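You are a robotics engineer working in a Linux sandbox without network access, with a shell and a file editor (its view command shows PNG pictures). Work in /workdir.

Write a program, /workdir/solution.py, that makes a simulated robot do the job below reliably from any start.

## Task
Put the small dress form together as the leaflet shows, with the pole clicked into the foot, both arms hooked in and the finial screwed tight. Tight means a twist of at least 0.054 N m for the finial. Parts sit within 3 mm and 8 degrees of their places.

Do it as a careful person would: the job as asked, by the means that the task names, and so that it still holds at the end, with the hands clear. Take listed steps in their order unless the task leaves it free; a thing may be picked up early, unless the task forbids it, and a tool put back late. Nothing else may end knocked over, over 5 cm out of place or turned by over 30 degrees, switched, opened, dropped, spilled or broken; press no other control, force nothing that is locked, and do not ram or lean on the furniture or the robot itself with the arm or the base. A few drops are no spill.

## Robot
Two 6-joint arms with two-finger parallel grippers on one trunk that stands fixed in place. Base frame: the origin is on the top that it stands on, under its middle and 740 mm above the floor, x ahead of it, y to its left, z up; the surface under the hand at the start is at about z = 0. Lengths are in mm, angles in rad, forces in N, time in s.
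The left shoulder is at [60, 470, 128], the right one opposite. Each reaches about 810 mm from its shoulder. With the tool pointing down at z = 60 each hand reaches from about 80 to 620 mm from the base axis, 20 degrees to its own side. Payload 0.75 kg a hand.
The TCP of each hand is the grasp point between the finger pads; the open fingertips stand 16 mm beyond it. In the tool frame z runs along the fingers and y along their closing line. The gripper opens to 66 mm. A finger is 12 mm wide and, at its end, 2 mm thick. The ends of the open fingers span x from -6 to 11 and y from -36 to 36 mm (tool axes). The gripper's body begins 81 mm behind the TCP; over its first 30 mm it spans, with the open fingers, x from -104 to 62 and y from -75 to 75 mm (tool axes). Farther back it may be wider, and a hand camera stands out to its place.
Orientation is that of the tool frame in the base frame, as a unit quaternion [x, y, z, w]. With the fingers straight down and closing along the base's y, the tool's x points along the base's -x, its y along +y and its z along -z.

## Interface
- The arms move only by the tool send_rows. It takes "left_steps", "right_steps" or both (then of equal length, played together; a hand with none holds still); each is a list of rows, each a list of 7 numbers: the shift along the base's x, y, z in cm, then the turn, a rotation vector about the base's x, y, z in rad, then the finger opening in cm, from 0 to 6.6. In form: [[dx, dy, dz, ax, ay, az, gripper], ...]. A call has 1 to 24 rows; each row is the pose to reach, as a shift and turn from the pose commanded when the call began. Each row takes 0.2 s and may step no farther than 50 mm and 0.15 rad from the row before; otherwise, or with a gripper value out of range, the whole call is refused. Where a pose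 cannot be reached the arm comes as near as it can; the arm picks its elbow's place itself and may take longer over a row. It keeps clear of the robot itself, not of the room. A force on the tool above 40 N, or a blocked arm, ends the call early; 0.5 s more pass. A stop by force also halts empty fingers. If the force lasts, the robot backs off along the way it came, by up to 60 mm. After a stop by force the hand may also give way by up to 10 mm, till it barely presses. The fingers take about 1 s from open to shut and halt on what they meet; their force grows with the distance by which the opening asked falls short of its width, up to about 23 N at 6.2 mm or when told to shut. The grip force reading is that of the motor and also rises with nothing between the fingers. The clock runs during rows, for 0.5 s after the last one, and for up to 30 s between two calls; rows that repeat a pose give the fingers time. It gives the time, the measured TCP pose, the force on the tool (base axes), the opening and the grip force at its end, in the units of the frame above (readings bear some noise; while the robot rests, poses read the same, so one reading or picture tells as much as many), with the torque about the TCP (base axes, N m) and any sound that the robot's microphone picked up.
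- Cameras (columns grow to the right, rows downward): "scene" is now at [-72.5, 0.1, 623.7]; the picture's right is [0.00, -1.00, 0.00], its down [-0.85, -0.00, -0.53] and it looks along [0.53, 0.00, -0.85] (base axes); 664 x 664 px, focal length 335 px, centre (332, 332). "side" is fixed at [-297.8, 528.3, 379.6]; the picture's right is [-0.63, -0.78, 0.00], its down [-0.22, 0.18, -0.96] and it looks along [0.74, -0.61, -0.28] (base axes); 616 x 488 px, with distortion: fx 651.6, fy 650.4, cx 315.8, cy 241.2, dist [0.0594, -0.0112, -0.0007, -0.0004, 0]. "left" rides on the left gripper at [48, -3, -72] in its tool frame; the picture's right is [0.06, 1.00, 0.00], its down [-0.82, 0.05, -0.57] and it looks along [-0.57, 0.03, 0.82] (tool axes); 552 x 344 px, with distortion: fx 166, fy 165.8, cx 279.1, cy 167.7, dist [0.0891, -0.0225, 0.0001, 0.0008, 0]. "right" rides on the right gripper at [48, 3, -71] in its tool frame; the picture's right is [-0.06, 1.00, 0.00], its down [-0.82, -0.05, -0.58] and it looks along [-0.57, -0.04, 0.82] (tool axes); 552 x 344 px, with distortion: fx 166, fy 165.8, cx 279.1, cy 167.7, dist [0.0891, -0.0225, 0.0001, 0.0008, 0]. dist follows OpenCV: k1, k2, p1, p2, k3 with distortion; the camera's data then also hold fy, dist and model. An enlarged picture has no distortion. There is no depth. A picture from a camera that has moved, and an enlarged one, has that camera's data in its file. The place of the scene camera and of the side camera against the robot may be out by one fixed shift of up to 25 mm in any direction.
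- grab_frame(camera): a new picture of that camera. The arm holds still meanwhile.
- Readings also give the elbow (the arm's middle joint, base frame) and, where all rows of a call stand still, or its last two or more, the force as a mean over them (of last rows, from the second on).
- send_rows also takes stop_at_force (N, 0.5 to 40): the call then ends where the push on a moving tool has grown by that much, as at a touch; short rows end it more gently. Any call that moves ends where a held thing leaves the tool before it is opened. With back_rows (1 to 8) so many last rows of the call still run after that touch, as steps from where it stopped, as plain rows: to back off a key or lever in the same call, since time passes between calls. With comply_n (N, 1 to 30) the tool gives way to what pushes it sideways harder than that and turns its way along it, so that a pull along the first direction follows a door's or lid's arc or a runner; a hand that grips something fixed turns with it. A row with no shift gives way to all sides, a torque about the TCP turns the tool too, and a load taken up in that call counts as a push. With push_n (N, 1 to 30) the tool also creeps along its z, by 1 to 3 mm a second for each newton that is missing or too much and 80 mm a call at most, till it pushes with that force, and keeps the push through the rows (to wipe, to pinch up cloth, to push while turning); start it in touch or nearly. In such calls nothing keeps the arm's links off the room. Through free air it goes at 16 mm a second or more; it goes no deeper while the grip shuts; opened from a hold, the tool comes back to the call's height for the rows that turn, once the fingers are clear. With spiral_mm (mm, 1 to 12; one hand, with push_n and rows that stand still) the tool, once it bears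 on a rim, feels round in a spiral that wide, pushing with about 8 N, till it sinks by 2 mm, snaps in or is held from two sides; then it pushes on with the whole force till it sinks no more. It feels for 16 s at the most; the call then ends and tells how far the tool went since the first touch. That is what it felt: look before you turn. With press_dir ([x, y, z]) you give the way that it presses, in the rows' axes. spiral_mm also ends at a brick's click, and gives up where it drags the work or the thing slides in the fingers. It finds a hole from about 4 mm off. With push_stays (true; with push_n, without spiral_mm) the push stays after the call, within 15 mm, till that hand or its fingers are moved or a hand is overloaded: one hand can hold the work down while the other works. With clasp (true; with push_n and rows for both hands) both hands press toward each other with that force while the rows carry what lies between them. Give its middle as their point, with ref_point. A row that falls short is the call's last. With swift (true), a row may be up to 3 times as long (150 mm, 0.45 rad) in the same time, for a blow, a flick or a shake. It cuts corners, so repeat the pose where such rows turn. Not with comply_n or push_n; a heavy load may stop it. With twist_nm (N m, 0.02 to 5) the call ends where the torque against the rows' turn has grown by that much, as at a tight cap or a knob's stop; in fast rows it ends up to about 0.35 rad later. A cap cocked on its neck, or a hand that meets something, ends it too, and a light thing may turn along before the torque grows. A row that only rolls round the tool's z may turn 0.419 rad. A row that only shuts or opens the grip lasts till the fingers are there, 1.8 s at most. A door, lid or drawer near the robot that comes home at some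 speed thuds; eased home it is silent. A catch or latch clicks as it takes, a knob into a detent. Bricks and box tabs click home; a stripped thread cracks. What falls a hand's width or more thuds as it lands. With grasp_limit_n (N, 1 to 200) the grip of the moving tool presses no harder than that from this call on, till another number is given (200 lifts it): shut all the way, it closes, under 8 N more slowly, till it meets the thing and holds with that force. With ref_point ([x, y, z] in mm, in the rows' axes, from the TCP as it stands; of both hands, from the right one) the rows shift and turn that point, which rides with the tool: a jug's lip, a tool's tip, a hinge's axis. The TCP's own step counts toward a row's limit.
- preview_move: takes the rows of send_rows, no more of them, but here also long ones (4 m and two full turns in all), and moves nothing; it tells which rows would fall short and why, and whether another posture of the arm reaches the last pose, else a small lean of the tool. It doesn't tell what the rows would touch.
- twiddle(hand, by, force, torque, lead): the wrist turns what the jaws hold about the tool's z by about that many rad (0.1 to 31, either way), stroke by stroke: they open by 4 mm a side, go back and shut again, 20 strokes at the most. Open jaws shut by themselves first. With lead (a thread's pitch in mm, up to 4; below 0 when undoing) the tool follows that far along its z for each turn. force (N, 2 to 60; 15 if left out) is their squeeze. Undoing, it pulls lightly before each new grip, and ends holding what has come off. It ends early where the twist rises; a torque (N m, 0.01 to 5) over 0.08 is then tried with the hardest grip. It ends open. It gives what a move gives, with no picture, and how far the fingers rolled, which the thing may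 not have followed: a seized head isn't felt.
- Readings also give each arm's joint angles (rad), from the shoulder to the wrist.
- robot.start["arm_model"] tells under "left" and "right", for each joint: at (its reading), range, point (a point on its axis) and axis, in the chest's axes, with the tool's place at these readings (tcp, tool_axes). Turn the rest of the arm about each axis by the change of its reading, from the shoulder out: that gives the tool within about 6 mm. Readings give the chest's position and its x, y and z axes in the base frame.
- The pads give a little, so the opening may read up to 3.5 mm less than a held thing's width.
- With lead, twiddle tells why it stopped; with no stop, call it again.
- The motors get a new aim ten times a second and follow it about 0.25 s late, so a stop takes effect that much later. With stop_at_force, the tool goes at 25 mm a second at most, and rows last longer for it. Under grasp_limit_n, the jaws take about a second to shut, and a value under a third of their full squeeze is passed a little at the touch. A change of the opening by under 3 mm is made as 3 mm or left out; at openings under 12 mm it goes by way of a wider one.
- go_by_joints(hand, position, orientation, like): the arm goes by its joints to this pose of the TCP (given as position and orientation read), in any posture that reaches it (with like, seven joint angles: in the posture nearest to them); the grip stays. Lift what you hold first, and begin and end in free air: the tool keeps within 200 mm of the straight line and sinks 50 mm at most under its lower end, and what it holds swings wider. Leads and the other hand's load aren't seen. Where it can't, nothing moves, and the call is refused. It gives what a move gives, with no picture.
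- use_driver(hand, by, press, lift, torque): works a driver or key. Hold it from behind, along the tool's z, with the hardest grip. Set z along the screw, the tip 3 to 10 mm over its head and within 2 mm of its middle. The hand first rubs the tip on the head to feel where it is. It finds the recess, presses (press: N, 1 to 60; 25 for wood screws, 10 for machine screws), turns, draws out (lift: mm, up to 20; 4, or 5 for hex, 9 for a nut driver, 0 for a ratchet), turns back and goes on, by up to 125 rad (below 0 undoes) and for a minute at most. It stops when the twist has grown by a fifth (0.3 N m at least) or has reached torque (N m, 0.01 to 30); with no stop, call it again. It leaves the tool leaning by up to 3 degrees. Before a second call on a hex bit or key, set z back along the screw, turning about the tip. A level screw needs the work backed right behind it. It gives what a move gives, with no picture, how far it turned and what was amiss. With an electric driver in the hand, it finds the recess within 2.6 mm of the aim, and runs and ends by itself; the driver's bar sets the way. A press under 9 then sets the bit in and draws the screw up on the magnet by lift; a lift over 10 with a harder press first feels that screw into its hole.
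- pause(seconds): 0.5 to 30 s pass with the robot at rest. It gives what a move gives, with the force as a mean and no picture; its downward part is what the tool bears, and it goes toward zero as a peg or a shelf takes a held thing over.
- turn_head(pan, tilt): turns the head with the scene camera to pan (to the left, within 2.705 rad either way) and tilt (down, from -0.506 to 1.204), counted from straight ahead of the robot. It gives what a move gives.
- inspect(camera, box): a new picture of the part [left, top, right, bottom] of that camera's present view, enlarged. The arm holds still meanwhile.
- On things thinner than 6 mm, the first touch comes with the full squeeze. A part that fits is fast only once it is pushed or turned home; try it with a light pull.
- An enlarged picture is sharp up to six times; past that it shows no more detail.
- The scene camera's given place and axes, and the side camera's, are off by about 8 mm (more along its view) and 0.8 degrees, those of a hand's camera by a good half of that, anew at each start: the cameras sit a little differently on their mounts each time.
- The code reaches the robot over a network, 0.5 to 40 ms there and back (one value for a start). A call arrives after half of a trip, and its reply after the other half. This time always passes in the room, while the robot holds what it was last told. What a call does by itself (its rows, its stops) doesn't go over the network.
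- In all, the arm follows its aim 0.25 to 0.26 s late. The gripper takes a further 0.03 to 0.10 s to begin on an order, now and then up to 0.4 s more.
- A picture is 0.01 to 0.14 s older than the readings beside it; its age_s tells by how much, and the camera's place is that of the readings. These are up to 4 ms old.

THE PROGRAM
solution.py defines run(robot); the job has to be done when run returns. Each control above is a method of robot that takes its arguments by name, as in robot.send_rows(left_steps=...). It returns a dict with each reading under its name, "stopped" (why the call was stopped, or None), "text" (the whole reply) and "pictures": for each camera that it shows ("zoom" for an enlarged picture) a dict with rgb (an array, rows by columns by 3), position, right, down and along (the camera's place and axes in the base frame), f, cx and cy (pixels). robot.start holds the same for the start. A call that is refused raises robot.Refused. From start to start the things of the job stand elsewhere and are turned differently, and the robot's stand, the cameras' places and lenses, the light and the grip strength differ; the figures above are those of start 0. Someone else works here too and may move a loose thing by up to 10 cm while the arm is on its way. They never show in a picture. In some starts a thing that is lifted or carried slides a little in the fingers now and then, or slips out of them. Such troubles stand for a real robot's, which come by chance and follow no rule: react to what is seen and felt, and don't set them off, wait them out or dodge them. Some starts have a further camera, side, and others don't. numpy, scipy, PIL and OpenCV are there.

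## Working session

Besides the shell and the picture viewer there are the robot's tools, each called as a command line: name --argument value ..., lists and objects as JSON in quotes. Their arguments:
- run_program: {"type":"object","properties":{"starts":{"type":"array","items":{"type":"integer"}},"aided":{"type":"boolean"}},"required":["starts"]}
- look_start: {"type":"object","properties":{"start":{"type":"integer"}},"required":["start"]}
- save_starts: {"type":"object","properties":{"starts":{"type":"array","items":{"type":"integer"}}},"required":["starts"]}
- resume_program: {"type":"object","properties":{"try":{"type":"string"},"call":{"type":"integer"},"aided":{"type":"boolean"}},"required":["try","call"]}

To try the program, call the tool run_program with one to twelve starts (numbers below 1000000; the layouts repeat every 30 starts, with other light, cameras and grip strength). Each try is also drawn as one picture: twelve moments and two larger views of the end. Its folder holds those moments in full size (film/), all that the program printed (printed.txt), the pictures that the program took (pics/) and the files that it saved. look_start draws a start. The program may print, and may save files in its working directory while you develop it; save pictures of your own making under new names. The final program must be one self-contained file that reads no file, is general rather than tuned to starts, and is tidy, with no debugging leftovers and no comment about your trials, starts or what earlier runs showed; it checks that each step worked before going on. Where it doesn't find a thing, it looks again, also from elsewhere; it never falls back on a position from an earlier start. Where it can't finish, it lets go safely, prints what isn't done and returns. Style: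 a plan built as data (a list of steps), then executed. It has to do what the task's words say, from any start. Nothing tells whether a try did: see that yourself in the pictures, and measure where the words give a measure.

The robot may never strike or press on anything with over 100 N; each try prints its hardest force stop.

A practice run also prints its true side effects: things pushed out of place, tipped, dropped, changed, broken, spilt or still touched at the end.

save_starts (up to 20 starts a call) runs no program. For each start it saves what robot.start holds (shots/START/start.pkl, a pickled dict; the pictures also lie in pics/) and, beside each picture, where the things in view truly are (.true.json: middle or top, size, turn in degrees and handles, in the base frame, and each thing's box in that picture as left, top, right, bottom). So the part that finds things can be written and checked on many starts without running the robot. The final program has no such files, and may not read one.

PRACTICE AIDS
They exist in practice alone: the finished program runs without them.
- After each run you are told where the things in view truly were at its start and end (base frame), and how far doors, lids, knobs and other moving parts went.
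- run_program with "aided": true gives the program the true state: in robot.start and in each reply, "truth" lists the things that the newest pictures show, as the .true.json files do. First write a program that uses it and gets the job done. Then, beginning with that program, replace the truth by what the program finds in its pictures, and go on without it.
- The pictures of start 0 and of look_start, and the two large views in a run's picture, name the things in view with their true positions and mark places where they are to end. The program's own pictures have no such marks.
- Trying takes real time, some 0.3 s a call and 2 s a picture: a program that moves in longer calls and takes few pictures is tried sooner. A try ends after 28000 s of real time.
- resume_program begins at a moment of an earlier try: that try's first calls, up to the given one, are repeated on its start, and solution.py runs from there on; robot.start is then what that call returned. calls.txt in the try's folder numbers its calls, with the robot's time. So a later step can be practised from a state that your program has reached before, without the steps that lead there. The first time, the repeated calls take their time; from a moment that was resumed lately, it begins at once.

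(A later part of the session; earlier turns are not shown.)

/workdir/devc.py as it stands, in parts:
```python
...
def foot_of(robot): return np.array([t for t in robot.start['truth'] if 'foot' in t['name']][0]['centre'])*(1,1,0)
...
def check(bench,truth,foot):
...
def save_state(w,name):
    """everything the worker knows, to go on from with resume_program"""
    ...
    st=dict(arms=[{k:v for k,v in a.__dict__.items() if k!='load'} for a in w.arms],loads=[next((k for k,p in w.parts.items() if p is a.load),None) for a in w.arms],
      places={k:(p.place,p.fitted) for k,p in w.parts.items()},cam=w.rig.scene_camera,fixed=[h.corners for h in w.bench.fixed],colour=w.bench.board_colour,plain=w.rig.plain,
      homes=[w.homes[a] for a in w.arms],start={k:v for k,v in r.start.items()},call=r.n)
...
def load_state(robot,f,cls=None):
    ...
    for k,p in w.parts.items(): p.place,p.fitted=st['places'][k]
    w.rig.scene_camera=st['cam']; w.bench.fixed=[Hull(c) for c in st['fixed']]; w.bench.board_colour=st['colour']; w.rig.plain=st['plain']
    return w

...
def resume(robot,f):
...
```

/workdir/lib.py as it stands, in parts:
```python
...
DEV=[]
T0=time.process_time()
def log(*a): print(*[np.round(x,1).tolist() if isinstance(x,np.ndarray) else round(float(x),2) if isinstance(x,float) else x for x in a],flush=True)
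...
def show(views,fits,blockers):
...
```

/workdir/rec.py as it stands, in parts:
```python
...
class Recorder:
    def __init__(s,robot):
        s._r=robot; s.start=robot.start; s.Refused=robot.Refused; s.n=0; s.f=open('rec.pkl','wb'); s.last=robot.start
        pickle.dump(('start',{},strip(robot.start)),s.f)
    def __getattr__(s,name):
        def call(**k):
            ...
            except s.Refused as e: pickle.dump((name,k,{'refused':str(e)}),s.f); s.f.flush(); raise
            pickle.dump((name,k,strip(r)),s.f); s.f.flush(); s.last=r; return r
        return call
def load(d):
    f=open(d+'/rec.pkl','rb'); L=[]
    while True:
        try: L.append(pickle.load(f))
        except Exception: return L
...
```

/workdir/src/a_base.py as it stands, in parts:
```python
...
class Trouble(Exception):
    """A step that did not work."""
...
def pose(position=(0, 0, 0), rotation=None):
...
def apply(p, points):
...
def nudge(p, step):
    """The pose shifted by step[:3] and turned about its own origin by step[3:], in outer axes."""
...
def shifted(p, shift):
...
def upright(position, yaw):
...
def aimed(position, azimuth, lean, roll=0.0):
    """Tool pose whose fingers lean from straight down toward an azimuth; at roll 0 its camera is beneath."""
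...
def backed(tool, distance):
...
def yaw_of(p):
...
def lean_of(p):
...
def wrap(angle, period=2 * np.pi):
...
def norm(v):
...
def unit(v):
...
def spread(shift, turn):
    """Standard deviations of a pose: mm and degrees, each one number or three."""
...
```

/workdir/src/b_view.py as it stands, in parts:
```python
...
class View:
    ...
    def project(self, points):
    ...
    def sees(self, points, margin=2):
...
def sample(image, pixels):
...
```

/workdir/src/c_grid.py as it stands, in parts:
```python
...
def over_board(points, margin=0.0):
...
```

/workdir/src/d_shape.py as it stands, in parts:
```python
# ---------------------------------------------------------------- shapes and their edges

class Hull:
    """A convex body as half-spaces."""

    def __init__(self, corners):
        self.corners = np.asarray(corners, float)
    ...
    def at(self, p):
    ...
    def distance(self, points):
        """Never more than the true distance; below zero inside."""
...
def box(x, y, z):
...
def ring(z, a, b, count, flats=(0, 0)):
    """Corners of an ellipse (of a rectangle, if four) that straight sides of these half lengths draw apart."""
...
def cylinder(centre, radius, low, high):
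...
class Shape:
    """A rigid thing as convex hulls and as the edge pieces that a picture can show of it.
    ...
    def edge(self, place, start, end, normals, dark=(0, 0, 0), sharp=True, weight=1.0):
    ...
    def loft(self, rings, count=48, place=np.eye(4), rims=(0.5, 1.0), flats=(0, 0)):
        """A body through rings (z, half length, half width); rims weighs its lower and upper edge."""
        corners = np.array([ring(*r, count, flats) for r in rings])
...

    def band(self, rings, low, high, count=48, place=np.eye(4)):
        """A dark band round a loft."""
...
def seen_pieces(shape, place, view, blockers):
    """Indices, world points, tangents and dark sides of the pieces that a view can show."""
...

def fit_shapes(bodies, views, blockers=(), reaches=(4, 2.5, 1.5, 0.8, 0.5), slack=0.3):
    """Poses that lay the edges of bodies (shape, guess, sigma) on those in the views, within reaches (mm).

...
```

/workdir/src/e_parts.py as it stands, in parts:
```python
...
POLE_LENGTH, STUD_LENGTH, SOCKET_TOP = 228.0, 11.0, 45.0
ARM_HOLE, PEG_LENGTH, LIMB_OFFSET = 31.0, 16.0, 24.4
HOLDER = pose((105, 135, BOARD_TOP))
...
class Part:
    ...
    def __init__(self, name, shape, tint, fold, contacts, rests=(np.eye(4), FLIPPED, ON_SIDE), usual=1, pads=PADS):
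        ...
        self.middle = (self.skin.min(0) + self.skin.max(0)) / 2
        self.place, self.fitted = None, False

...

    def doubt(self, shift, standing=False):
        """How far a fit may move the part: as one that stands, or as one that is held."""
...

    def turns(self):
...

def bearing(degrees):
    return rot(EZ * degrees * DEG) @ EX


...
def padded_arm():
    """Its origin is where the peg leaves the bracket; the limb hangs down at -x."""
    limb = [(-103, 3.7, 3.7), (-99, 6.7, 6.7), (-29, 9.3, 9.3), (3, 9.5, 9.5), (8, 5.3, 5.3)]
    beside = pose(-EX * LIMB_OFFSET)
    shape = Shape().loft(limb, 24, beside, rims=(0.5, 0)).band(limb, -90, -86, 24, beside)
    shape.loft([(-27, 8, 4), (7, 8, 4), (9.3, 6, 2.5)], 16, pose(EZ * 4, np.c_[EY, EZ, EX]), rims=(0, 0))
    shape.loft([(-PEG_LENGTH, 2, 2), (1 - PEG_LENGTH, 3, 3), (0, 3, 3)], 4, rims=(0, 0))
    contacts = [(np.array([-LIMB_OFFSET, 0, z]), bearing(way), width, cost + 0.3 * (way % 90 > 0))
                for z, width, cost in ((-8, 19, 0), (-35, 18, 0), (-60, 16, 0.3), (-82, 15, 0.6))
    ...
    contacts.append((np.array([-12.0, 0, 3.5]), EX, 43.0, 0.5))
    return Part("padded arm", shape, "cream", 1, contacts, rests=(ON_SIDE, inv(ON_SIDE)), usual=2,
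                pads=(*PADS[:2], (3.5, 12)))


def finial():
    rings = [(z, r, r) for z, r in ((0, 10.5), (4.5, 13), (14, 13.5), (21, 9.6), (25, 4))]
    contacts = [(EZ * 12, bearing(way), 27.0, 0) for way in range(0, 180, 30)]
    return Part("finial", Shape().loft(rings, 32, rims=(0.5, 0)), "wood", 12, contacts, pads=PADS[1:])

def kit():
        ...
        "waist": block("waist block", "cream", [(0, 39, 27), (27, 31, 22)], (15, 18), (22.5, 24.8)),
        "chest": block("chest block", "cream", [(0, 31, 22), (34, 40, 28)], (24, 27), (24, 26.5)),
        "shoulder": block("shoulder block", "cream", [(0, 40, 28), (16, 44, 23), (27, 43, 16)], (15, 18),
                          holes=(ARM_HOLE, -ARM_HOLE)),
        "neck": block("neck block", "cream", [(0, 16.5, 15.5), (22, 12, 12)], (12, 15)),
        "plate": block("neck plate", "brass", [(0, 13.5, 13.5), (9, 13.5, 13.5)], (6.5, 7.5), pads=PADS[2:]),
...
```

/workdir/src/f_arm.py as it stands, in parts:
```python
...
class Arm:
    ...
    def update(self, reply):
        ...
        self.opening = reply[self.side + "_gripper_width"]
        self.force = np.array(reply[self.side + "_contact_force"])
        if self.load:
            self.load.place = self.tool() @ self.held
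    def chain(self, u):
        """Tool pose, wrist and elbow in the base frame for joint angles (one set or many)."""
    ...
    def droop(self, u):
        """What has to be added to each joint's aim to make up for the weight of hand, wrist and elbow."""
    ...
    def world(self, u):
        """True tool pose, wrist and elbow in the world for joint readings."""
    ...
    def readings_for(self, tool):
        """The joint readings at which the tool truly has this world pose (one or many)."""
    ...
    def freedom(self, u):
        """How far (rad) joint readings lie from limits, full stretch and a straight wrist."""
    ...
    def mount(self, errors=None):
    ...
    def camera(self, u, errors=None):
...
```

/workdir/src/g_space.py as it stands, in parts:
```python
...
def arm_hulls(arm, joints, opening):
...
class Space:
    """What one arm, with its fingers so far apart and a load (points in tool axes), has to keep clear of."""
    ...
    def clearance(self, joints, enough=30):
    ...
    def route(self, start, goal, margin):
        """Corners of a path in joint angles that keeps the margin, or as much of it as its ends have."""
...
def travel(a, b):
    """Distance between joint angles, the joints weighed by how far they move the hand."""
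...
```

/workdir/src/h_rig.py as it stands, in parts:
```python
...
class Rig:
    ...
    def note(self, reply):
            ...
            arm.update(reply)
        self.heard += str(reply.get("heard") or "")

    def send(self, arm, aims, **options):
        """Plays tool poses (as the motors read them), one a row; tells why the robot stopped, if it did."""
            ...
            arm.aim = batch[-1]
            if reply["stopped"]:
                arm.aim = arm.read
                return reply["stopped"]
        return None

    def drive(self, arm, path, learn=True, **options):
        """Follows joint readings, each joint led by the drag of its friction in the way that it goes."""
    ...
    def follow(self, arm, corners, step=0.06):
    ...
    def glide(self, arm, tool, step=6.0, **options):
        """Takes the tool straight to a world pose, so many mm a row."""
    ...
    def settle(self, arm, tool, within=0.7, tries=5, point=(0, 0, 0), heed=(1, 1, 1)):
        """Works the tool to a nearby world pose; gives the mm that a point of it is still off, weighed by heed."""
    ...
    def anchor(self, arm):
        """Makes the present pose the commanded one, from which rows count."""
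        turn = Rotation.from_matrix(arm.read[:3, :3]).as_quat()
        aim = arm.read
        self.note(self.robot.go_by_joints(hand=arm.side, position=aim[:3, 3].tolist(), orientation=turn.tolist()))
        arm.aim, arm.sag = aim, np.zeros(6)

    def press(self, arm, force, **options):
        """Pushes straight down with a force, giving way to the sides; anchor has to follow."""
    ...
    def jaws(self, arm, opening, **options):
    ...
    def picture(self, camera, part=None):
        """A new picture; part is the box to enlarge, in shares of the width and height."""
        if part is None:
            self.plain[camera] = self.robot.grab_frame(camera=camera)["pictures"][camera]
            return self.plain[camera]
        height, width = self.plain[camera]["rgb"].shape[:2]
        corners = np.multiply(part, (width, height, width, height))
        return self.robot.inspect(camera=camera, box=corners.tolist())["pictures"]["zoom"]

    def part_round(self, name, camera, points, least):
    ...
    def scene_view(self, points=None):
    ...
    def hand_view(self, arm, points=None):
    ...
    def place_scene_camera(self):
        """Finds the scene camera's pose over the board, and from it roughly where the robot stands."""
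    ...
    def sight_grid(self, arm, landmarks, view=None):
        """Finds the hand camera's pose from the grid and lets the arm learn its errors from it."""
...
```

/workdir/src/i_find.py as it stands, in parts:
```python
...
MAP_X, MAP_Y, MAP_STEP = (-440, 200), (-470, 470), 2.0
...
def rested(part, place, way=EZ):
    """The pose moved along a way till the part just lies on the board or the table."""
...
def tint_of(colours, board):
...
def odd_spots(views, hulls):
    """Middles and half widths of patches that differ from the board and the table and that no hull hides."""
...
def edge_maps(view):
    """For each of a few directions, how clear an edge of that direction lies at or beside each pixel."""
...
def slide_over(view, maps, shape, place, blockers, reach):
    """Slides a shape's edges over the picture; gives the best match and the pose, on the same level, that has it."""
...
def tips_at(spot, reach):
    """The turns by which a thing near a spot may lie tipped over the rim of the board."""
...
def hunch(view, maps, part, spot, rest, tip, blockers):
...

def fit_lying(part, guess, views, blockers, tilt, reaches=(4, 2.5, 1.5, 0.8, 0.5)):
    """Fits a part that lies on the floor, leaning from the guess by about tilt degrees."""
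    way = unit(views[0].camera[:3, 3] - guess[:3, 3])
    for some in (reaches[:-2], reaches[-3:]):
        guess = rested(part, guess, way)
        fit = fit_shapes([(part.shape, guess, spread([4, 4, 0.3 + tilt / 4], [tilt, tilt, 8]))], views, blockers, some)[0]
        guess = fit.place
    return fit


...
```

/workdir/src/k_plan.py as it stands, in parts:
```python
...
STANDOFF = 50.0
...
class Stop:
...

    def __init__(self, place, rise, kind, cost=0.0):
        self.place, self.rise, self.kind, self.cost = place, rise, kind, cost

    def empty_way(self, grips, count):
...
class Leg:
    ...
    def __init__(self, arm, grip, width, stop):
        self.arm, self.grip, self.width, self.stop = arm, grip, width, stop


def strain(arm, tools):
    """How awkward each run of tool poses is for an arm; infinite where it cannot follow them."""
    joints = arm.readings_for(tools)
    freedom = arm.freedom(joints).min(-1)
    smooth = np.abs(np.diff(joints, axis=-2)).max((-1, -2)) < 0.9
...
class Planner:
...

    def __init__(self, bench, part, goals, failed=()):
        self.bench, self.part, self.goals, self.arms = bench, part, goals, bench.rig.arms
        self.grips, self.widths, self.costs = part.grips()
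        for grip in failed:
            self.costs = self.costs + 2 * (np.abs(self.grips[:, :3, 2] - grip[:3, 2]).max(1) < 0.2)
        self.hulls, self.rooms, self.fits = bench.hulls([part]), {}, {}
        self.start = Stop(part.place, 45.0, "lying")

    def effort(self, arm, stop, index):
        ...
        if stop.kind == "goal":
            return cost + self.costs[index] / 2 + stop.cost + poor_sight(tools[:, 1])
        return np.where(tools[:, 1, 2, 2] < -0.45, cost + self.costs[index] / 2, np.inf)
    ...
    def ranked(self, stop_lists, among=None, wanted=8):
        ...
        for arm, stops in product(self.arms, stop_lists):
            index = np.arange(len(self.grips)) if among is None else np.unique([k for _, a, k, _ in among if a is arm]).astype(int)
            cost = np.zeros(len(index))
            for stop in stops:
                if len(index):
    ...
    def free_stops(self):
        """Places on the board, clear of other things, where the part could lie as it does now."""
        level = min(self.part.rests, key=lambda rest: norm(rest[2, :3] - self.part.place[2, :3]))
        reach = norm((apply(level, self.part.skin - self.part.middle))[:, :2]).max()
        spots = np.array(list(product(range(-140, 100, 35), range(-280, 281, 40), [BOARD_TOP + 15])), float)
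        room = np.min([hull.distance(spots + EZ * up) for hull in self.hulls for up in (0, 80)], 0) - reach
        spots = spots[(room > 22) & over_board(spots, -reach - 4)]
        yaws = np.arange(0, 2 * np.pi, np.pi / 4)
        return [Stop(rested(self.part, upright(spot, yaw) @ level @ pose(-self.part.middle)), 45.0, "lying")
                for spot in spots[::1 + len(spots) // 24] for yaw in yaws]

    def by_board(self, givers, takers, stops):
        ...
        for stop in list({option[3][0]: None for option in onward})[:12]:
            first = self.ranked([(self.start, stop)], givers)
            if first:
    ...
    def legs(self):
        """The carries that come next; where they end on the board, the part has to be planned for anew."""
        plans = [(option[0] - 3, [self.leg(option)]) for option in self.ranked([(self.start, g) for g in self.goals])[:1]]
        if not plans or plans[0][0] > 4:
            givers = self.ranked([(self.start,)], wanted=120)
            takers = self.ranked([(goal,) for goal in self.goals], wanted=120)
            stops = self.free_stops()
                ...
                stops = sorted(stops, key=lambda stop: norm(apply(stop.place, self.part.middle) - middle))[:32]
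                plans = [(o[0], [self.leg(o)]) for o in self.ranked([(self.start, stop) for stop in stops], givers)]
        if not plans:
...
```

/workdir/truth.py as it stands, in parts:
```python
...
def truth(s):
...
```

View /workdir/runs/028_start0/film.png

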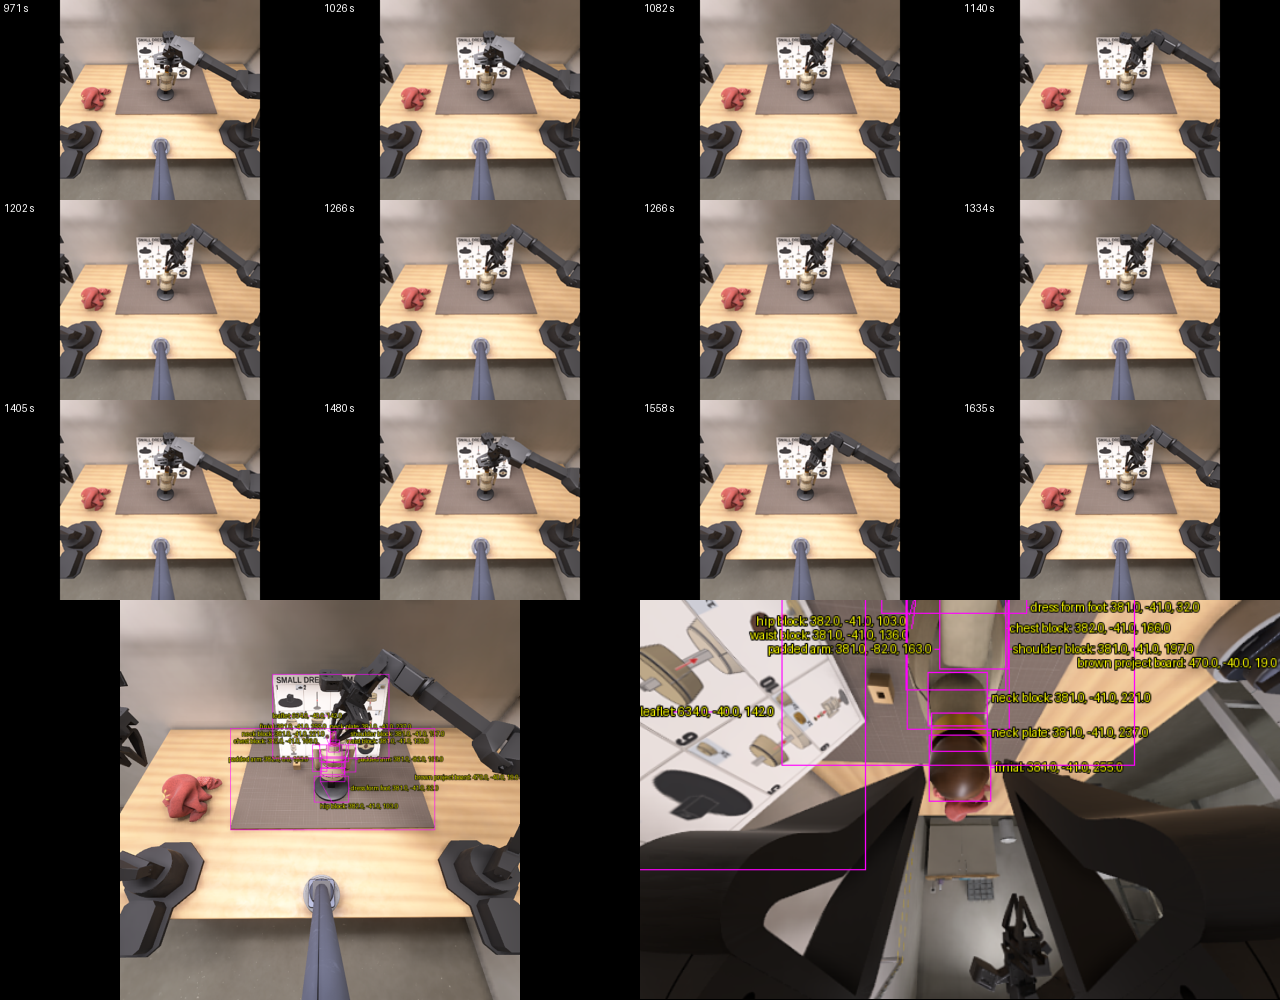

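```bash
cd /workdir
python - <<'EOF'
import re
def sub(f,a,b):
    s=open(f).read(); assert s.count(a)==1,(f,a,s.count(a)); open(f,'w').write(s.replace(a,b))
f='src/e_parts.py'
sub(f,'''    limb = [(-103, 3.7, 3.7), (-99, 6.7, 6.7), (-29, 9.3, 9.3), (3, 9.5, 9.5), (8, 5.3, 5.3)]
    beside = pose(-EX * LIMB_OFFSET)
    shape = Shape().loft(limb, 24, beside, rims=(0.5, 0)).band(limb, -90, -86, 24, beside)
    shape.loft([(-27, 8, 4), (7, 8, 4), (9.3, 6, 2.5)], 16, pose(EZ * 4, np.c_[EY, EZ, EX]), rims=(0, 0))
    shape.loft([(-PEG_LENGTH, 2, 2), (1 - PEG_LENGTH, 3, 3), (0, 3, 3)], 4, rims=(0, 0))
''','''    limb = round_rings((-103, 4), (-98.6, 6.9), (-29, 9.3), (2.6, 9.55), (7.5, 5.3))
    bracket = round_rings((0, 0.3), (1, 2.5), (3.5, 3.5), (4.1, 3.5), (6.6, 2.5), (7.6, 0.3))
    beside = pose(-EX * LIMB_OFFSET)
    shape = Shape().loft(limb, 24, beside, rims=(0.5, None)).band(limb, -90, -86, 24, beside)
    shape.loft(bracket, 16, pose(-10.4 * EX), rims=(None, None), flats=(15.9, 6.1))
    shape.loft(round_rings((-PEG_LENGTH, 1.8), (1 - PEG_LENGTH, 3), (0, 3)), 4, rims=(None, 0))
''')
sub(f,'LIMB_OFFSET = 31.0, 16.0, 24.4','LIMB_OFFSET = 31.0, 16.0, 24.5')
sub(f,'''def bearing(degrees):''','''def round_rings(*profile):
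    return [(z, radius, radius) for z, radius in profile]


def bearing(degrees):''')
sub(f,'''    rings = [(z, r, r) for z, r in ((0, 10.5), (4.5, 13), (14, 13.5), (21, 9.6), (25, 4))]''','''    rings = round_rings((0, 10.5), (4.5, 13), (14, 13.5), (21, 9.6), (25, 4))''')
sub(f,'rims=(0.5, 0)), "wood", 12','rims=(0.5, None)), "wood", 12')
sub(f,'(24, 27), (24, 26.5))','(24, 27), (26, 28.5))')
sub(f,'(0, 16.5, 15.5)','(0, 16.5, 15.7)')
sub('src/d_shape.py','rims weighs its lower and upper edge."""','rims weighs its two edges (None: rounded)."""')

f='src/h_rig.py'
sub(f,'''            if reply["stopped"]:
                arm.aim = arm.read
                return reply["stopped"]
''','''            if reply["stopped"]:
                log("STOPPED", arm.side, reply["stopped"], arm.force, reply.get("heard"))  # DEV
                self.anchor(arm)
                return reply["stopped"]
''')
sub(f,'''        turn = Rotation.from_matrix(arm.read[:3, :3]).as_quat()
        aim = arm.read
        self.note(self.robot.go_by_joints(hand=arm.side, position=aim[:3, 3].tolist(), orientation=turn.tolist()))
        arm.aim, arm.sag = aim, np.zeros(6)
''','''        aim = arm.chain(arm.joints + arm.droop(arm.joints))[0]
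        turn = Rotation.from_matrix(aim[:3, :3]).as_quat()
        try:
            self.note(self.robot.go_by_joints(hand=arm.side, position=aim[:3, 3].tolist(), orientation=turn.tolist()))
        except self.robot.Refused:
            log("anchor refused")  # DEV
            aim = arm.read
        arm.aim, arm.sag = aim, np.zeros(6)
''')
sub(f,'''        self.heard += str(reply.get("heard") or "")
''','''        self.heard += str(reply.get("heard") or "")
        if reply.get("heard"): log("HEARD", reply["heard"])  # DEV
''')
sub(f,'''        if part is None:
            self.plain[camera] = self.robot.grab_frame(camera=camera)["pictures"][camera]
            return self.plain[camera]
        height, width = self.plain[camera]["rgb"].shape[:2]
        corners = np.multiply(part, (width, height, width, height))
        return self.robot.inspect(camera=camera, box=corners.tolist())["pictures"]["zoom"]
''','''        if part is None:
            self.plain[camera] = self.robot.grab_frame(camera=camera)["pictures"][camera]
            return self.plain[camera]
        height, width = self.plain[camera]["rgb"].shape[:2]
        corners = np.multiply(part, (width, height, width, height))
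        return self.robot.inspect(camera=camera, box=corners.tolist())["pictures"]["zoom"]
''')
sub('src/f_arm.py','''        self.force = np.array(reply[self.side + "_contact_force"])
''','''        self.twist = reply[self.side + "_torque"][2]
        self.force = np.array(reply[self.side + "_contact_force"])  # DEV
''')
EOF
python - <<'EOF'
import sys; sys.path.insert(0,'/workdir')
from rec import *
L=load('/workdir/runs/028_start0')
for n,k,r in L:
    if n=='inspect': print(r.keys()); break
for n,k,r in L:
    if n=='send_rows': print(r.keys()); break
L=load('/workdir/runs/023_start0')
for n,k,r in L:
    if r.get('heard'): print(n,{a:b for a,b in k.items() if 'steps' not in a},r['heard'])
EOF
```

```text
dict_keys(['stopped', 'text', '3.40 times; it has an f, cx and cy of its own', 'truth', 'pictures'])
dict_keys(['stopped', 'text', 'clock', 'left_position', 'left_orientation', 'left_contact_force', 'left_mean force', 'left_torque', 'left_gripper_width', 'left_finger_force', 'left_joint angles', 'left_elbow', 'right_position', 'right_orientation', 'right_contact_force', 'right_mean force', 'right_torque', 'right_gripper_width', 'right_finger_force', 'right_joint angles', 'right_elbow', "right joints allow a turn about the tool's z of", 'chest position', 'chest axes', 'head pan, tilt', 'truth', 'pictures'])
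send_rows {'push_n': 20, 'press_dir': [0, 0, -1], 'comply_n': 2} snap
```

```bash
cd /workdir && cp -r src src_ctx4 && cat > src/j_bench.py <<'EOF'
# ---------------------------------------------------------------- what is where

def board_colour(views):
    points = np.array([(x, y, BOARD_TOP) for x in range(-150, 100, 10) for y in range(-330, 330, 10)])
    return np.median(np.vstack([sample(view.log, view.project(points[view.sees(points)])) for view in views]), 0)


def find_cloth(view):
    """Hulls round the red cloth that may lie beside the board."""
    table = np.array([(x, y, 30.0) for x in range(-300, 400, 8) for y in range(-700, 700, 8) if abs(y) > 330])
    tint = tint_of(sample(view.log, view.project(table)), board_colour([view]))
    red = table[view.sees(table) & (tint[:, 1] > 0.3) & (tint[:, 2] < 0.05)]
    margin = box((-20, 20), (-12, 12), (-30, 45)).corners
    patches = [red[side * red[:, 1] > 0] for side in (1, -1)]
    return [Hull(np.vstack([patch + corner for corner in margin])) for patch in patches if len(patch) > 40]


class Album:
    """Enlarged pictures from a camera that stands still; a new one is taken only where none shows the points."""

    def __init__(self, look, margin):
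        self.look, self.margin, self.views = look, margin, []

    def showing(self, points):
        for view in self.views:
            if view.sees(points, 25).all():
                return view
        self.views.append(self.look(np.vstack([points - self.margin, points + self.margin])))
        return self.views[-1]


class Bench:
    """The parts and the other things on the table, as last seen."""

    def __init__(self, rig):
        self.rig, self.parts, self.fixed = rig, kit(), []

    def furnish(self):
        """Notes what stands about: holder, leaflet, the robot's own mast and feet, and the cloth."""
        leaflet = Hull([(x, y, z) for x, z in ((153, 0), (355, 0), (355, 277), (240, 277)) for y in (-214, 214)])
        mast = Hull(np.vstack([ring(0, 56, 56, 8), ring(80, 56, 56, 8), ring(714, 45, 45, 8) - 162 * EX]))
        feet = [cylinder(arm.shoulder, *size) for arm in self.rig.arms for size in ((108, 0, 22), (72, 0, 75))]
        self.fixed = [box((-14, 14), (-14, 14), (0, 28)).at(HOLDER), leaflet]
        self.fixed += [hull.at(self.rig.arms[0].first_base) for hull in [mast] + feet]
        self.fixed += find_cloth(self.rig.scene_view())

    def placed(self):
        return [part for part in self.parts.values() if part.place is not None]

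    def missing(self):
        return [part for part in self.parts.values() if part.place is None]

    def hulls(self, without=(), arms=()):
        return (self.fixed + [hull for part in self.placed() if part not in without for hull in part.hulls()]
                + [hull for arm in arms for hull in arm_hulls(arm, arm.joints, arm.opening)])

    def blockers(self, *parts):
        return self.hulls(parts, self.rig.arms)

    def move(self, part, place):
        """Notes a new pose; the parts that are fitted together shift as one."""
        shift = (apply(place, part.middle) - part.centre()) * (1, 1, 0)
        for other in self.placed():
            if part.fitted and other.fitted:
                other.place = shifted(other.place, shift)
        part.place = place

    def find_pole_in_holder(self):
        part = self.parts["pole"]
        view = self.rig.scene_view(apply(HOLDER, part.skin))
        maps, blockers = edge_maps(view), self.blockers(part)
        leans = np.arange(-4, 4.1, 0.5) * DEG
        guesses = [slide_over(view, maps, part.shape, nudge(HOLDER, np.r_[0, 0, 0, a, b, 0]), blockers, 2)
                   for a in leans for b in leans[::2]]
        guess = max(guesses, key=lambda g: g[0])[1]
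        fit = fit_shapes([(part.shape, guess, spread([0.7, 0.7, 0.3], 2))], [view], blockers, REACHES[1:])[0]
        log("pole in holder", fit.share)  # DEV
        if fit.share > 0.4:
            part.place = fit.place

    def strays(self, parts):
        """Those of the parts that the head does not see where they were."""
        wide, close = Album(self.rig.scene_view, np.array([110, 110, 0])), Album(self.rig.scene_view, 12)

        def there(part, album):
            view, blockers = album.showing(apply(part.place, part.skin)), self.blockers(part)
            body = (part.shape, part.place, spread([1, 1, 0.2], 1))
            return (len(seen_pieces(part.shape, part.place, view, blockers)[0]) < 20
                    or fit_shapes([body], [view], blockers, REACHES[1:])[0].share > 0.55)

        return [part for part in parts if not there(part, wide) and not there(part, close)]

    def search(self, look):
        """Looks over the whole table for the parts that have no place; look gives a view of some points."""
        views = [look(np.array([(x, y, 0) for x in xs for y in ys])) for xs in ((MAP_X[0], -110), (-130, MAP_X[1]))
                 for ys in ((MAP_Y[0], 10), (-10, MAP_Y[1]))]
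        maps, board, album = [edge_maps(view) for view in views], board_colour(views), Album(look, 12)
        for round_ in range(4):
            missing = [part for part in self.missing() if round_ or part.name == "foot"]
            tipped, unusual = round_ > 1, round_ > 2
            blockers, found = self.blockers(), []
            for spot, size in odd_spots(views, blockers) if missing else ():
                k = np.argmin([np.abs(view.project(spot) - view.size / 2).max() for view in views])
                guesses = []
                for part in {part.name: part for part in missing}.values():
                    if size < 0.2 * np.ptp(part.skin, axis=0)[:2].min() and not unusual:
                        continue
                    for rest, tip in product(part.rests[:None if unusual else part.usual], tips_at(spot, 45 * tipped)):
                        score, place = hunch(views[k], maps[k], part, spot, rest, tip, blockers)
                        if score > 0.3 and shows_tint(part, place, views[k], board, blockers):
                            guesses.append((score, part, place))
                for score, part, place in guesses:
                    if score > (0.6 if tipped else 0.75) * max(guess[0] for guess in guesses):
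                        found.append((verify(part, place, album, blockers, tipped), part.name))
            for fit, name in sorted(found, key=lambda f: -f[0].share * f[0].count ** 0.1):
                part = next((p for p in missing if p.name == name and p.place is None), None)
                if part and fit.share > (0.55 if unusual else 0.7) and fit.count > 18 and self.vacant(part, fit.place):
                    log("found", round_, name, fit.share, apply(fit.place, part.middle), lean_of(fit.place) / DEG)  # DEV
                    part.place = fit.place

    def vacant(self, part, place):
        points = apply(place, part.skin)
        return all(np.mean(hull.distance(points) < 2) < 0.15 for hull in self.hulls())
EOF
python - <<'EOF'
def sub(f,a,b):
    s=open(f).read(); assert s.count(a)==1,(f,a,s.count(a)); open(f,'w').write(s.replace(a,b))
f='src/i_find.py'
sub(f,'''def fit_lying(part, guess, views, blockers, tilt, reaches=(4, 2.5, 1.5, 0.8, 0.5)):
    """Fits a part that lies on the floor, leaning from the guess by about tilt degrees."""
    way = unit(views[0].camera[:3, 3] - guess[:3, 3])
    for some in (reaches[:-2], reaches[-3:]):
        guess = rested(part, guess, way)
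        fit = fit_shapes([(part.shape, guess, spread([4, 4, 0.3 + tilt / 4], [tilt, tilt, 8]))], views, blockers, some)[0]
        guess = fit.place
    return fit
''','''def fit_lying(part, guess, view, blockers, tilt):
    """Fits a part that lies on the floor, leaning from the guess by about tilt degrees."""
    way, sigma = unit(view.camera[:3, 3] - guess[:3, 3]), spread([4, 4, 0.3 + tilt / 4], [tilt, tilt, 8])
    for reaches in (REACHES[:-2], REACHES[-3:]):
        fit = fit_shapes([(part.shape, rested(part, guess, way), sigma)], [view], blockers, reaches)[0]
        guess = fit.place
    return fit


def verify(part, guess, album, blockers, tipped):
    """Fits a guess in an enlarged picture."""
    view = album.showing(apply(guess, part.skin))
    tilt = 6 if tipped else 3 if part.name == "padded arm" else 0.3
    yaws = (0, np.pi / 2) if part.name == "neck block" else (0,)
    return max((fit_lying(part, guess @ upright((0, 0, 0), yaw), view, blockers, tilt) for yaw in yaws),
               key=lambda fit: fit.share)
''')
f='src/d_shape.py'
sub(f,'''def fit_shapes(bodies, views, blockers=(), reaches=(4, 2.5, 1.5, 0.8, 0.5), slack=0.3):''','''def fit_shapes(bodies, views, blockers=(), reaches=REACHES, slack=0.3):''')
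sub(f,'''their edges

class Hull:''','''their edges

REACHES = (4, 2.5, 1.5, 0.8, 0.5)


class Hull:''')

f='src/k_plan.py'
sub(f,'''    def __init__(self, bench, part, goals, failed=()):
        self.bench, self.part, self.goals, self.arms = bench, part, goals, bench.rig.arms
        self.grips, self.widths, self.costs = part.grips()
        for grip in failed:
            self.costs = self.costs + 2 * (np.abs(self.grips[:, :3, 2] - grip[:3, 2]).max(1) < 0.2)
        self.hulls, self.rooms, self.fits = bench.hulls([part]), {}, {}
        self.start = Stop(part.place, 45.0, "lying")
''','''    def __init__(self, bench, part, goals):
        self.bench, self.part, self.goals, self.arms = bench, part, goals, bench.rig.arms
        self.grips, self.widths, self.costs = part.grips()
        for grip in part.tried:
            self.costs = self.costs + 2 * (np.abs(self.grips[:, :3, 2] - grip[:3, 2]).max(1) < 0.2)
        self.hulls, self.rooms, self.fits = bench.hulls([part]), {}, {}
        self.start, self.holding = (Stop(part.place, 45.0, "lying"),), None
        for arm in self.arms:
            if arm.load is part:
                self.start, self.holding = (), [(0.0, arm, len(self.grips), ())]
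                self.fits[len(self.grips)] = True
                self.grips = np.concatenate([self.grips, [inv(arm.held)]])
                self.widths, self.costs = np.r_[self.widths, arm.opening + 1.5], np.r_[self.costs, 0]
''')
sub(f,'''            index = np.arange(len(self.grips)) if among is None else np.unique([k for _, a, k, _ in among if a is arm]).astype(int)
            cost = np.zeros(len(index))
''','''            index = range(len(self.grips)) if among is None else {k for _, a, k, _ in among if a is arm}
            index, cost = np.array(sorted(index), int), np.zeros(len(index))
''')
sub(f,'''        """Places on the board, clear of other things, where the part could lie as it does now."""
        level = min(self.part.rests, key=lambda rest: norm(rest[2, :3] - self.part.place[2, :3]))
        reach = norm((apply(level, self.part.skin - self.part.middle))[:, :2]).max()
        spots = np.array(list(product(range(-140, 100, 35), range(-280, 281, 40), [BOARD_TOP + 15])), float)
        room = np.min([hull.distance(spots + EZ * up) for hull in self.hulls for up in (0, 80)], 0) - reach
        spots = spots[(room > 22) & over_board(spots, -reach - 4)]
        yaws = np.arange(0, 2 * np.pi, np.pi / 4)
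        return [Stop(rested(self.part, upright(spot, yaw) @ level @ pose(-self.part.middle)), 45.0, "lying")
                for spot in spots[::1 + len(spots) // 24] for yaw in yaws]
''','''        """Places on the board, clear of other things, where the part could lie as it does now or as it should."""
        part, stops = self.part, []
        now = np.argmin([norm(rest[2, :3] - part.place[2, :3]) for rest in part.rests])
        spots = np.array(list(product(range(-140, 100, 35), range(-280, 281, 40), [BOARD_TOP + 15])), float)
        room = np.min([hull.distance(spots + EZ * up) for hull in self.hulls for up in (0, 80)], 0)
        for rest in (part.rests[k] @ pose(-part.middle) for k in {now, 0}):
            reach = norm(apply(rest, part.skin)[:, :2]).max()
            free = spots[(room > reach + 22) & over_board(spots, -reach - 4)]
            stops += [Stop(rested(part, upright(spot, yaw) @ rest), 45.0, "lying")
                      for spot in free[::1 + len(free) // 24] for yaw in np.arange(8) * np.pi / 4]
        return stops
''')
sub(f,'''self.ranked([(self.start, stop)], givers)''','''self.ranked([(*self.start, stop)], givers)''')
sub(f,'''        plans = [(option[0] - 3, [self.leg(option)]) for option in self.ranked([(self.start, g) for g in self.goals])[:1]]
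        if not plans or plans[0][0] > 4:
            givers = self.ranked([(self.start,)], wanted=120)
''','''        direct = self.ranked([(*self.start, goal) for goal in self.goals], self.holding)
        plans = [(option[0] - 3, [self.leg(option)]) for option in direct[:1]]
        if not plans or plans[0][0] > 4:
            givers = self.holding or self.ranked([self.start], wanted=120)
''')
sub(f,'''self.ranked([(self.start, stop) for stop in stops], givers)]''','''self.ranked([(*self.start, s) for s in stops], givers)]''')
sub(f,'''    def __init__(self, place, rise, kind, cost=0.0):
        self.place, self.rise, self.kind, self.cost = place, rise, kind, cost
''','''    def __init__(self, place, rise, kind):
        self.place, self.rise, self.kind = place, rise, kind
''')
sub(f,' + stop.cost + ',' + ')
sub('src/e_parts.py','self.place, self.fitted = None, False','self.place, self.fitted, self.tried = None, False, []')
EOF
cat > src/l_work.py <<'EOF'
# ---------------------------------------------------------------- basic skills

class Worker:
    """Getting ready, getting about, and taking and letting go of parts."""

    def __init__(self, robot):
        self.rig = Rig(robot)
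        self.bench = Bench(self.rig)
        self.parts, self.arms = self.bench.parts, self.rig.arms
        self.homes = {arm: arm.readings_for(aimed((230, arm.sign * 400, 330), 0, 0)) for arm in self.arms}

    def holder(self, part):
        return next((arm for arm in self.arms if arm.load is part), None)

    def space(self, arm):
        load = apply(arm.held, arm.load.skin) if arm.load else None
        opening = arm.opening if arm.load else max(arm.opening, arm.grip)
        return Space(arm, self.bench.hulls([arm.load], [self.rig.other(arm)]), opening, load)

    def go(self, arm, joints, margin=18):
        self.rig.follow(arm, self.space(arm).route(arm.joints, joints, margin))

    def park(self, *arms):
        for arm in arms:
            if travel(arm.joints, self.homes[arm]) > 0.1:
                self.go(arm, self.homes[arm])

    def clear_view(self):
        """Takes both hands up and out of the way, and finds the board."""
        for arm in self.arms:
            if travel(arm.joints, self.homes[arm]) > 0.1:
                self.rig.follow(arm, [arm.joints, arm.joints - 0.25 * np.eye(6)[1], self.homes[arm]])
            self.rig.anchor(arm)
        self.rig.note(self.rig.robot.turn_head(pan=0.0, tilt=1.0))
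        self.rig.place_scene_camera()
        self.bench.furnish()

    def find_parts(self):
        self.bench.find_pole_in_holder()
        self.bench.search(self.rig.scene_view)
        if len(self.bench.placed()) < 4:
            raise Trouble("the parts are not to be seen")

    def calibrate(self, side):
        """Shows the hand camera the grid from postures that differ as much as they can."""
        arm = next(arm for arm in self.arms if arm.side == side)
        spots = [(x, arm.sign * y, BOARD_TOP) for x in (-90, -20, 50) for y in (60, 150, 240)]
        stances = list(product(np.arange(0, 360, 45) * DEG, (0, 35 * DEG), (0, 60 * DEG, -60 * DEG)))
        joints = arm.readings_for(np.array([backed(aimed(spot, *stance), 175) for spot in spots for stance in stances]))
        joints = joints[(arm.freedom(joints) > 0.3) & (np.abs(joints[:, [3, 5]]).max(1) < 2)]
        joints = joints[self.space(arm).clearance(joints, 45) >= 45]
        tried = []
        while len(arm.sightings) < 7 and len(tried) < 12:
            if arm.sightings and tried:
                score = np.min([norm((joints - done) * (2, 2, 2, 1, 1.5, 0.6)) for done in tried], 0)
            else:
                tool = arm.world(joints)[0]
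                score = -100 * tool[:, 2, 2] - norm(tool[:, :2, 3] - (-40, arm.sign * 150))
                score -= sum((200 * (travel(joints, done) < 0.3) for done in tried), 0)
            tried.append(joints[np.argmax(score)])
            self.go(arm, tried[-1], 40 if len(arm.sightings) < 3 else 25)
            self.rig.sight_grid(arm, self.bench.placed())
        log("calibrated", side, len(arm.sightings), len(tried), arm.errors[:6] / DEG)  # DEV
        self.park(arm)
        if len(arm.sightings) < 4:
            raise Trouble(f"the {side} hand camera does not find the grid")

    def review(self):
        """With the hands out of the way, checks that all loose things are where they were, or finds them anew."""
        self.park(*self.arms)
        foot = self.parts["foot"]
        loose = [part for part in self.bench.placed() if (part is foot or not part.fitted) and not self.holder(part)]
        strays = self.bench.strays(loose)
        if foot in strays:
            strays += [part for part in self.bench.placed() if part.fitted and part is not foot]
        before = {part: part.place for part in strays}
        for part in strays:
            log("STRAY", part.name)  # DEV
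            part.place = None
        if strays:
            self.bench.search(self.rig.scene_view)
        if foot in strays and foot.place is not None:
            yaw = yaw_of(before[foot]) + wrap(yaw_of(foot.place) - yaw_of(before[foot]), np.pi / 2)
            carried = upright(foot.place[:3, 3], yaw) @ inv(before[foot])
            for part in strays:
                part.place = carried @ before[part] if part.fitted else part.place
        for part in strays:
            if part.place is None and part.fitted:
                part.place = before[part]

    def look_for(self, part):
        """Finds a part that has no place: with the head, then with each hand from several sides."""
        if part.place is None:
            self.bench.search(self.rig.scene_view)
        base = self.arms[0].first_base
        for spot, arm in product(((120, 60), (380, 100), (250, 300)), self.arms):
            if part.place is None and not arm.load:
                target = apply(base, (spot[0], arm.sign * spot[1], 0))
                tools = [aimed(target, way * DEG, lean * DEG) @ pose((0, 0, -300), inv(arm.mount())[:3, :3])
                         for way in range(0, 360, 20) for lean in (0, 15, 30)]
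                joints = arm.readings_for(np.array(tools))
                rating = np.minimum(arm.freedom(joints), 0.6) * (self.space(arm).clearance(joints) > 25)
                if rating.max() > 0.1:
                    self.go(arm, joints[np.argmax(rating)])
                    self.rig.sight_grid(arm, self.bench.placed())
                    self.bench.search(lambda points: self.rig.hand_view(arm, points))
                    self.park(arm)
        if part.place is None:
            raise Trouble(f"the {part.name} is not to be found")

    def views(self, arm, points, scene=True):
        """Enlarged pictures of some points from a hand and from the head, and how far each camera may be off."""
        views = [self.rig.hand_view(arm, points)] + [self.rig.scene_view(points) for _ in range(scene)]
        return views, np.array([1.6, 0.3])[:len(views)]

    def spot(self, arm, part, scene):
        """Fits a part that the hand is about to take; gives its pose as that hand sees it."""
        giver = self.holder(part)
        points = apply(part.place, part.skin)
        views, slack = self.views(arm, np.vstack([points - 8, points + 8]), scene)
        sigma = spread(2, 3) if giver else spread([2, 2, 1], [2, 2, 4])
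        sigma = sigma if scene else spread([1, 1, 0.3], 1)
        blockers = self.bench.blockers(part)
        fit = fit_shapes([(part.shape, part.place, sigma)], views, blockers, slack=slack)[0]
        log("spot", part.name, round(fit.share, 2), gap(fit.place, part.place) / spread(1, 1), fit.shifts[0])  # DEV
        show(views, [(part, fit)], blockers)  # DEV
        if fit.share < 0.45:
            raise Trouble(f"the {part.name} is not where it was")
        part.place = fit.place
        if giver:
            giver.held = inv(giver.tool()) @ part.place
        return shifted(fit.place, fit.shifts[0])

    def reach_for(self, arm, part, grip, width):
        """Brings the open hand round a part; gives the part's pose as that hand sees it."""
        rig = self.rig
        arm.grip = opening_for(width)
        self.go(arm, arm.readings_for(backed(part.place @ grip, STANDOFF)))
        tool = self.spot(arm, part, True) @ grip
        rig.settle(arm, backed(tool, STANDOFF), 2.0, 2)
        rig.glide(arm, backed(tool, 22))
        rig.settle(arm, backed(tool, 22), 1.5, 3)
        rig.glide(arm, tool, 4)
        seen = self.spot(arm, part, False)
        rig.settle(arm, seen @ grip, 1.2, 4)
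        return seen

    def take(self, part, leg):
        """Takes a part from where it lies or from the other hand."""
        arm, giver = leg.arm, self.holder(part)
        seen = self.reach_for(arm, part, leg.grip, leg.width)
        opening = self.rig.jaws(arm, 0, grasp_limit_n=200)
        log("take", part.name, "opening", opening, leg.width)  # DEV
        if not 0.75 * leg.width - 3 < opening < leg.width + 4:
            part.tried.append(leg.grip)
            raise Trouble(f"the fingers did not get the {part.name}")
        held = inv(arm.tool()) @ seen
        if part.name == "pole":
            centre, closing = apply(held, leg.grip[:3, 3]), held[:3, :3] @ leg.grip[:3, 1]
            held = pose(centre, rot(np.cross(closing, EY))) @ pose(-centre) @ held
        arm.load, arm.held = part, shifted(held, -EY * apply(held, leg.grip[:3, 3])[1])
        if giver:
            self.let_go(giver)
            self.park(giver)
        else:
            self.rig.glide(arm, shifted(arm.tool(), 45 * EZ), 5)
        self.regard(arm)

    def regard(self, arm, base=None, near=None, wide=True):
        """Measures how the hand holds its load and, near some points, where the base for it stands."""
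        part, tool = arm.load, arm.tool()
        if arm.opening < 2:
            raise Trouble(f"the {part.name} has slipped out of the fingers")
        points = apply(part.place, part.skin)
        views, slack = self.views(arm, np.vstack([points - 8, points + 8]) if near is None else near)
        blockers = self.bench.blockers(part, base)

        def fitted(slip, reaches):
            bodies = [(part.shape, nudge(tool, slip) @ arm.held, part.doubt(2.5))]
            bodies += [(base.shape, base.place, base.doubt(2, standing=True))] if base else []
            return fit_shapes(bodies, views, blockers, reaches, slack)

        fits = fitted(np.zeros(6), REACHES[0 if wide else 1:])
        for swings, slides in (((-6, -3, 3, 6), (0,)), ((-18, -13, -9, -5, 0, 5, 9, 13, 18), (0, -6, 6, -12))):
            if fits[0].share < (0.85 if wide and len(slides) == 1 else 0.6):
                slips = [np.r_[slide * EZ, swing * DEG * tool[:3, 1]] for swing in swings for slide in slides]
                others = [fitted(slip, REACHES) for slip in slips]
                fits = max([fits] + others, key=lambda some: some[0].share + 0.04 * (some is fits))
        for thing, fit in zip((part, base), fits):  # DEV
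            log("regard", thing.name, round(fit.share, 2), gap(fit.place, thing.place) / spread(1, 1), fit.shifts[0])  # DEV
        show(views, list(zip((part, base), fits)), blockers)  # DEV
        if fits[0].share < 0.4:
            raise Trouble(f"the {part.name} is not in the hand as it was")
        part.place, arm.held = fits[0].place, inv(tool) @ fits[0].place
        if base:
            if fits[1].share < 0.4:
                raise Trouble(f"the {base.name} is not where it was")
            self.bench.move(base, fits[1].place)

    def let_go(self, arm):
        arm.load = None
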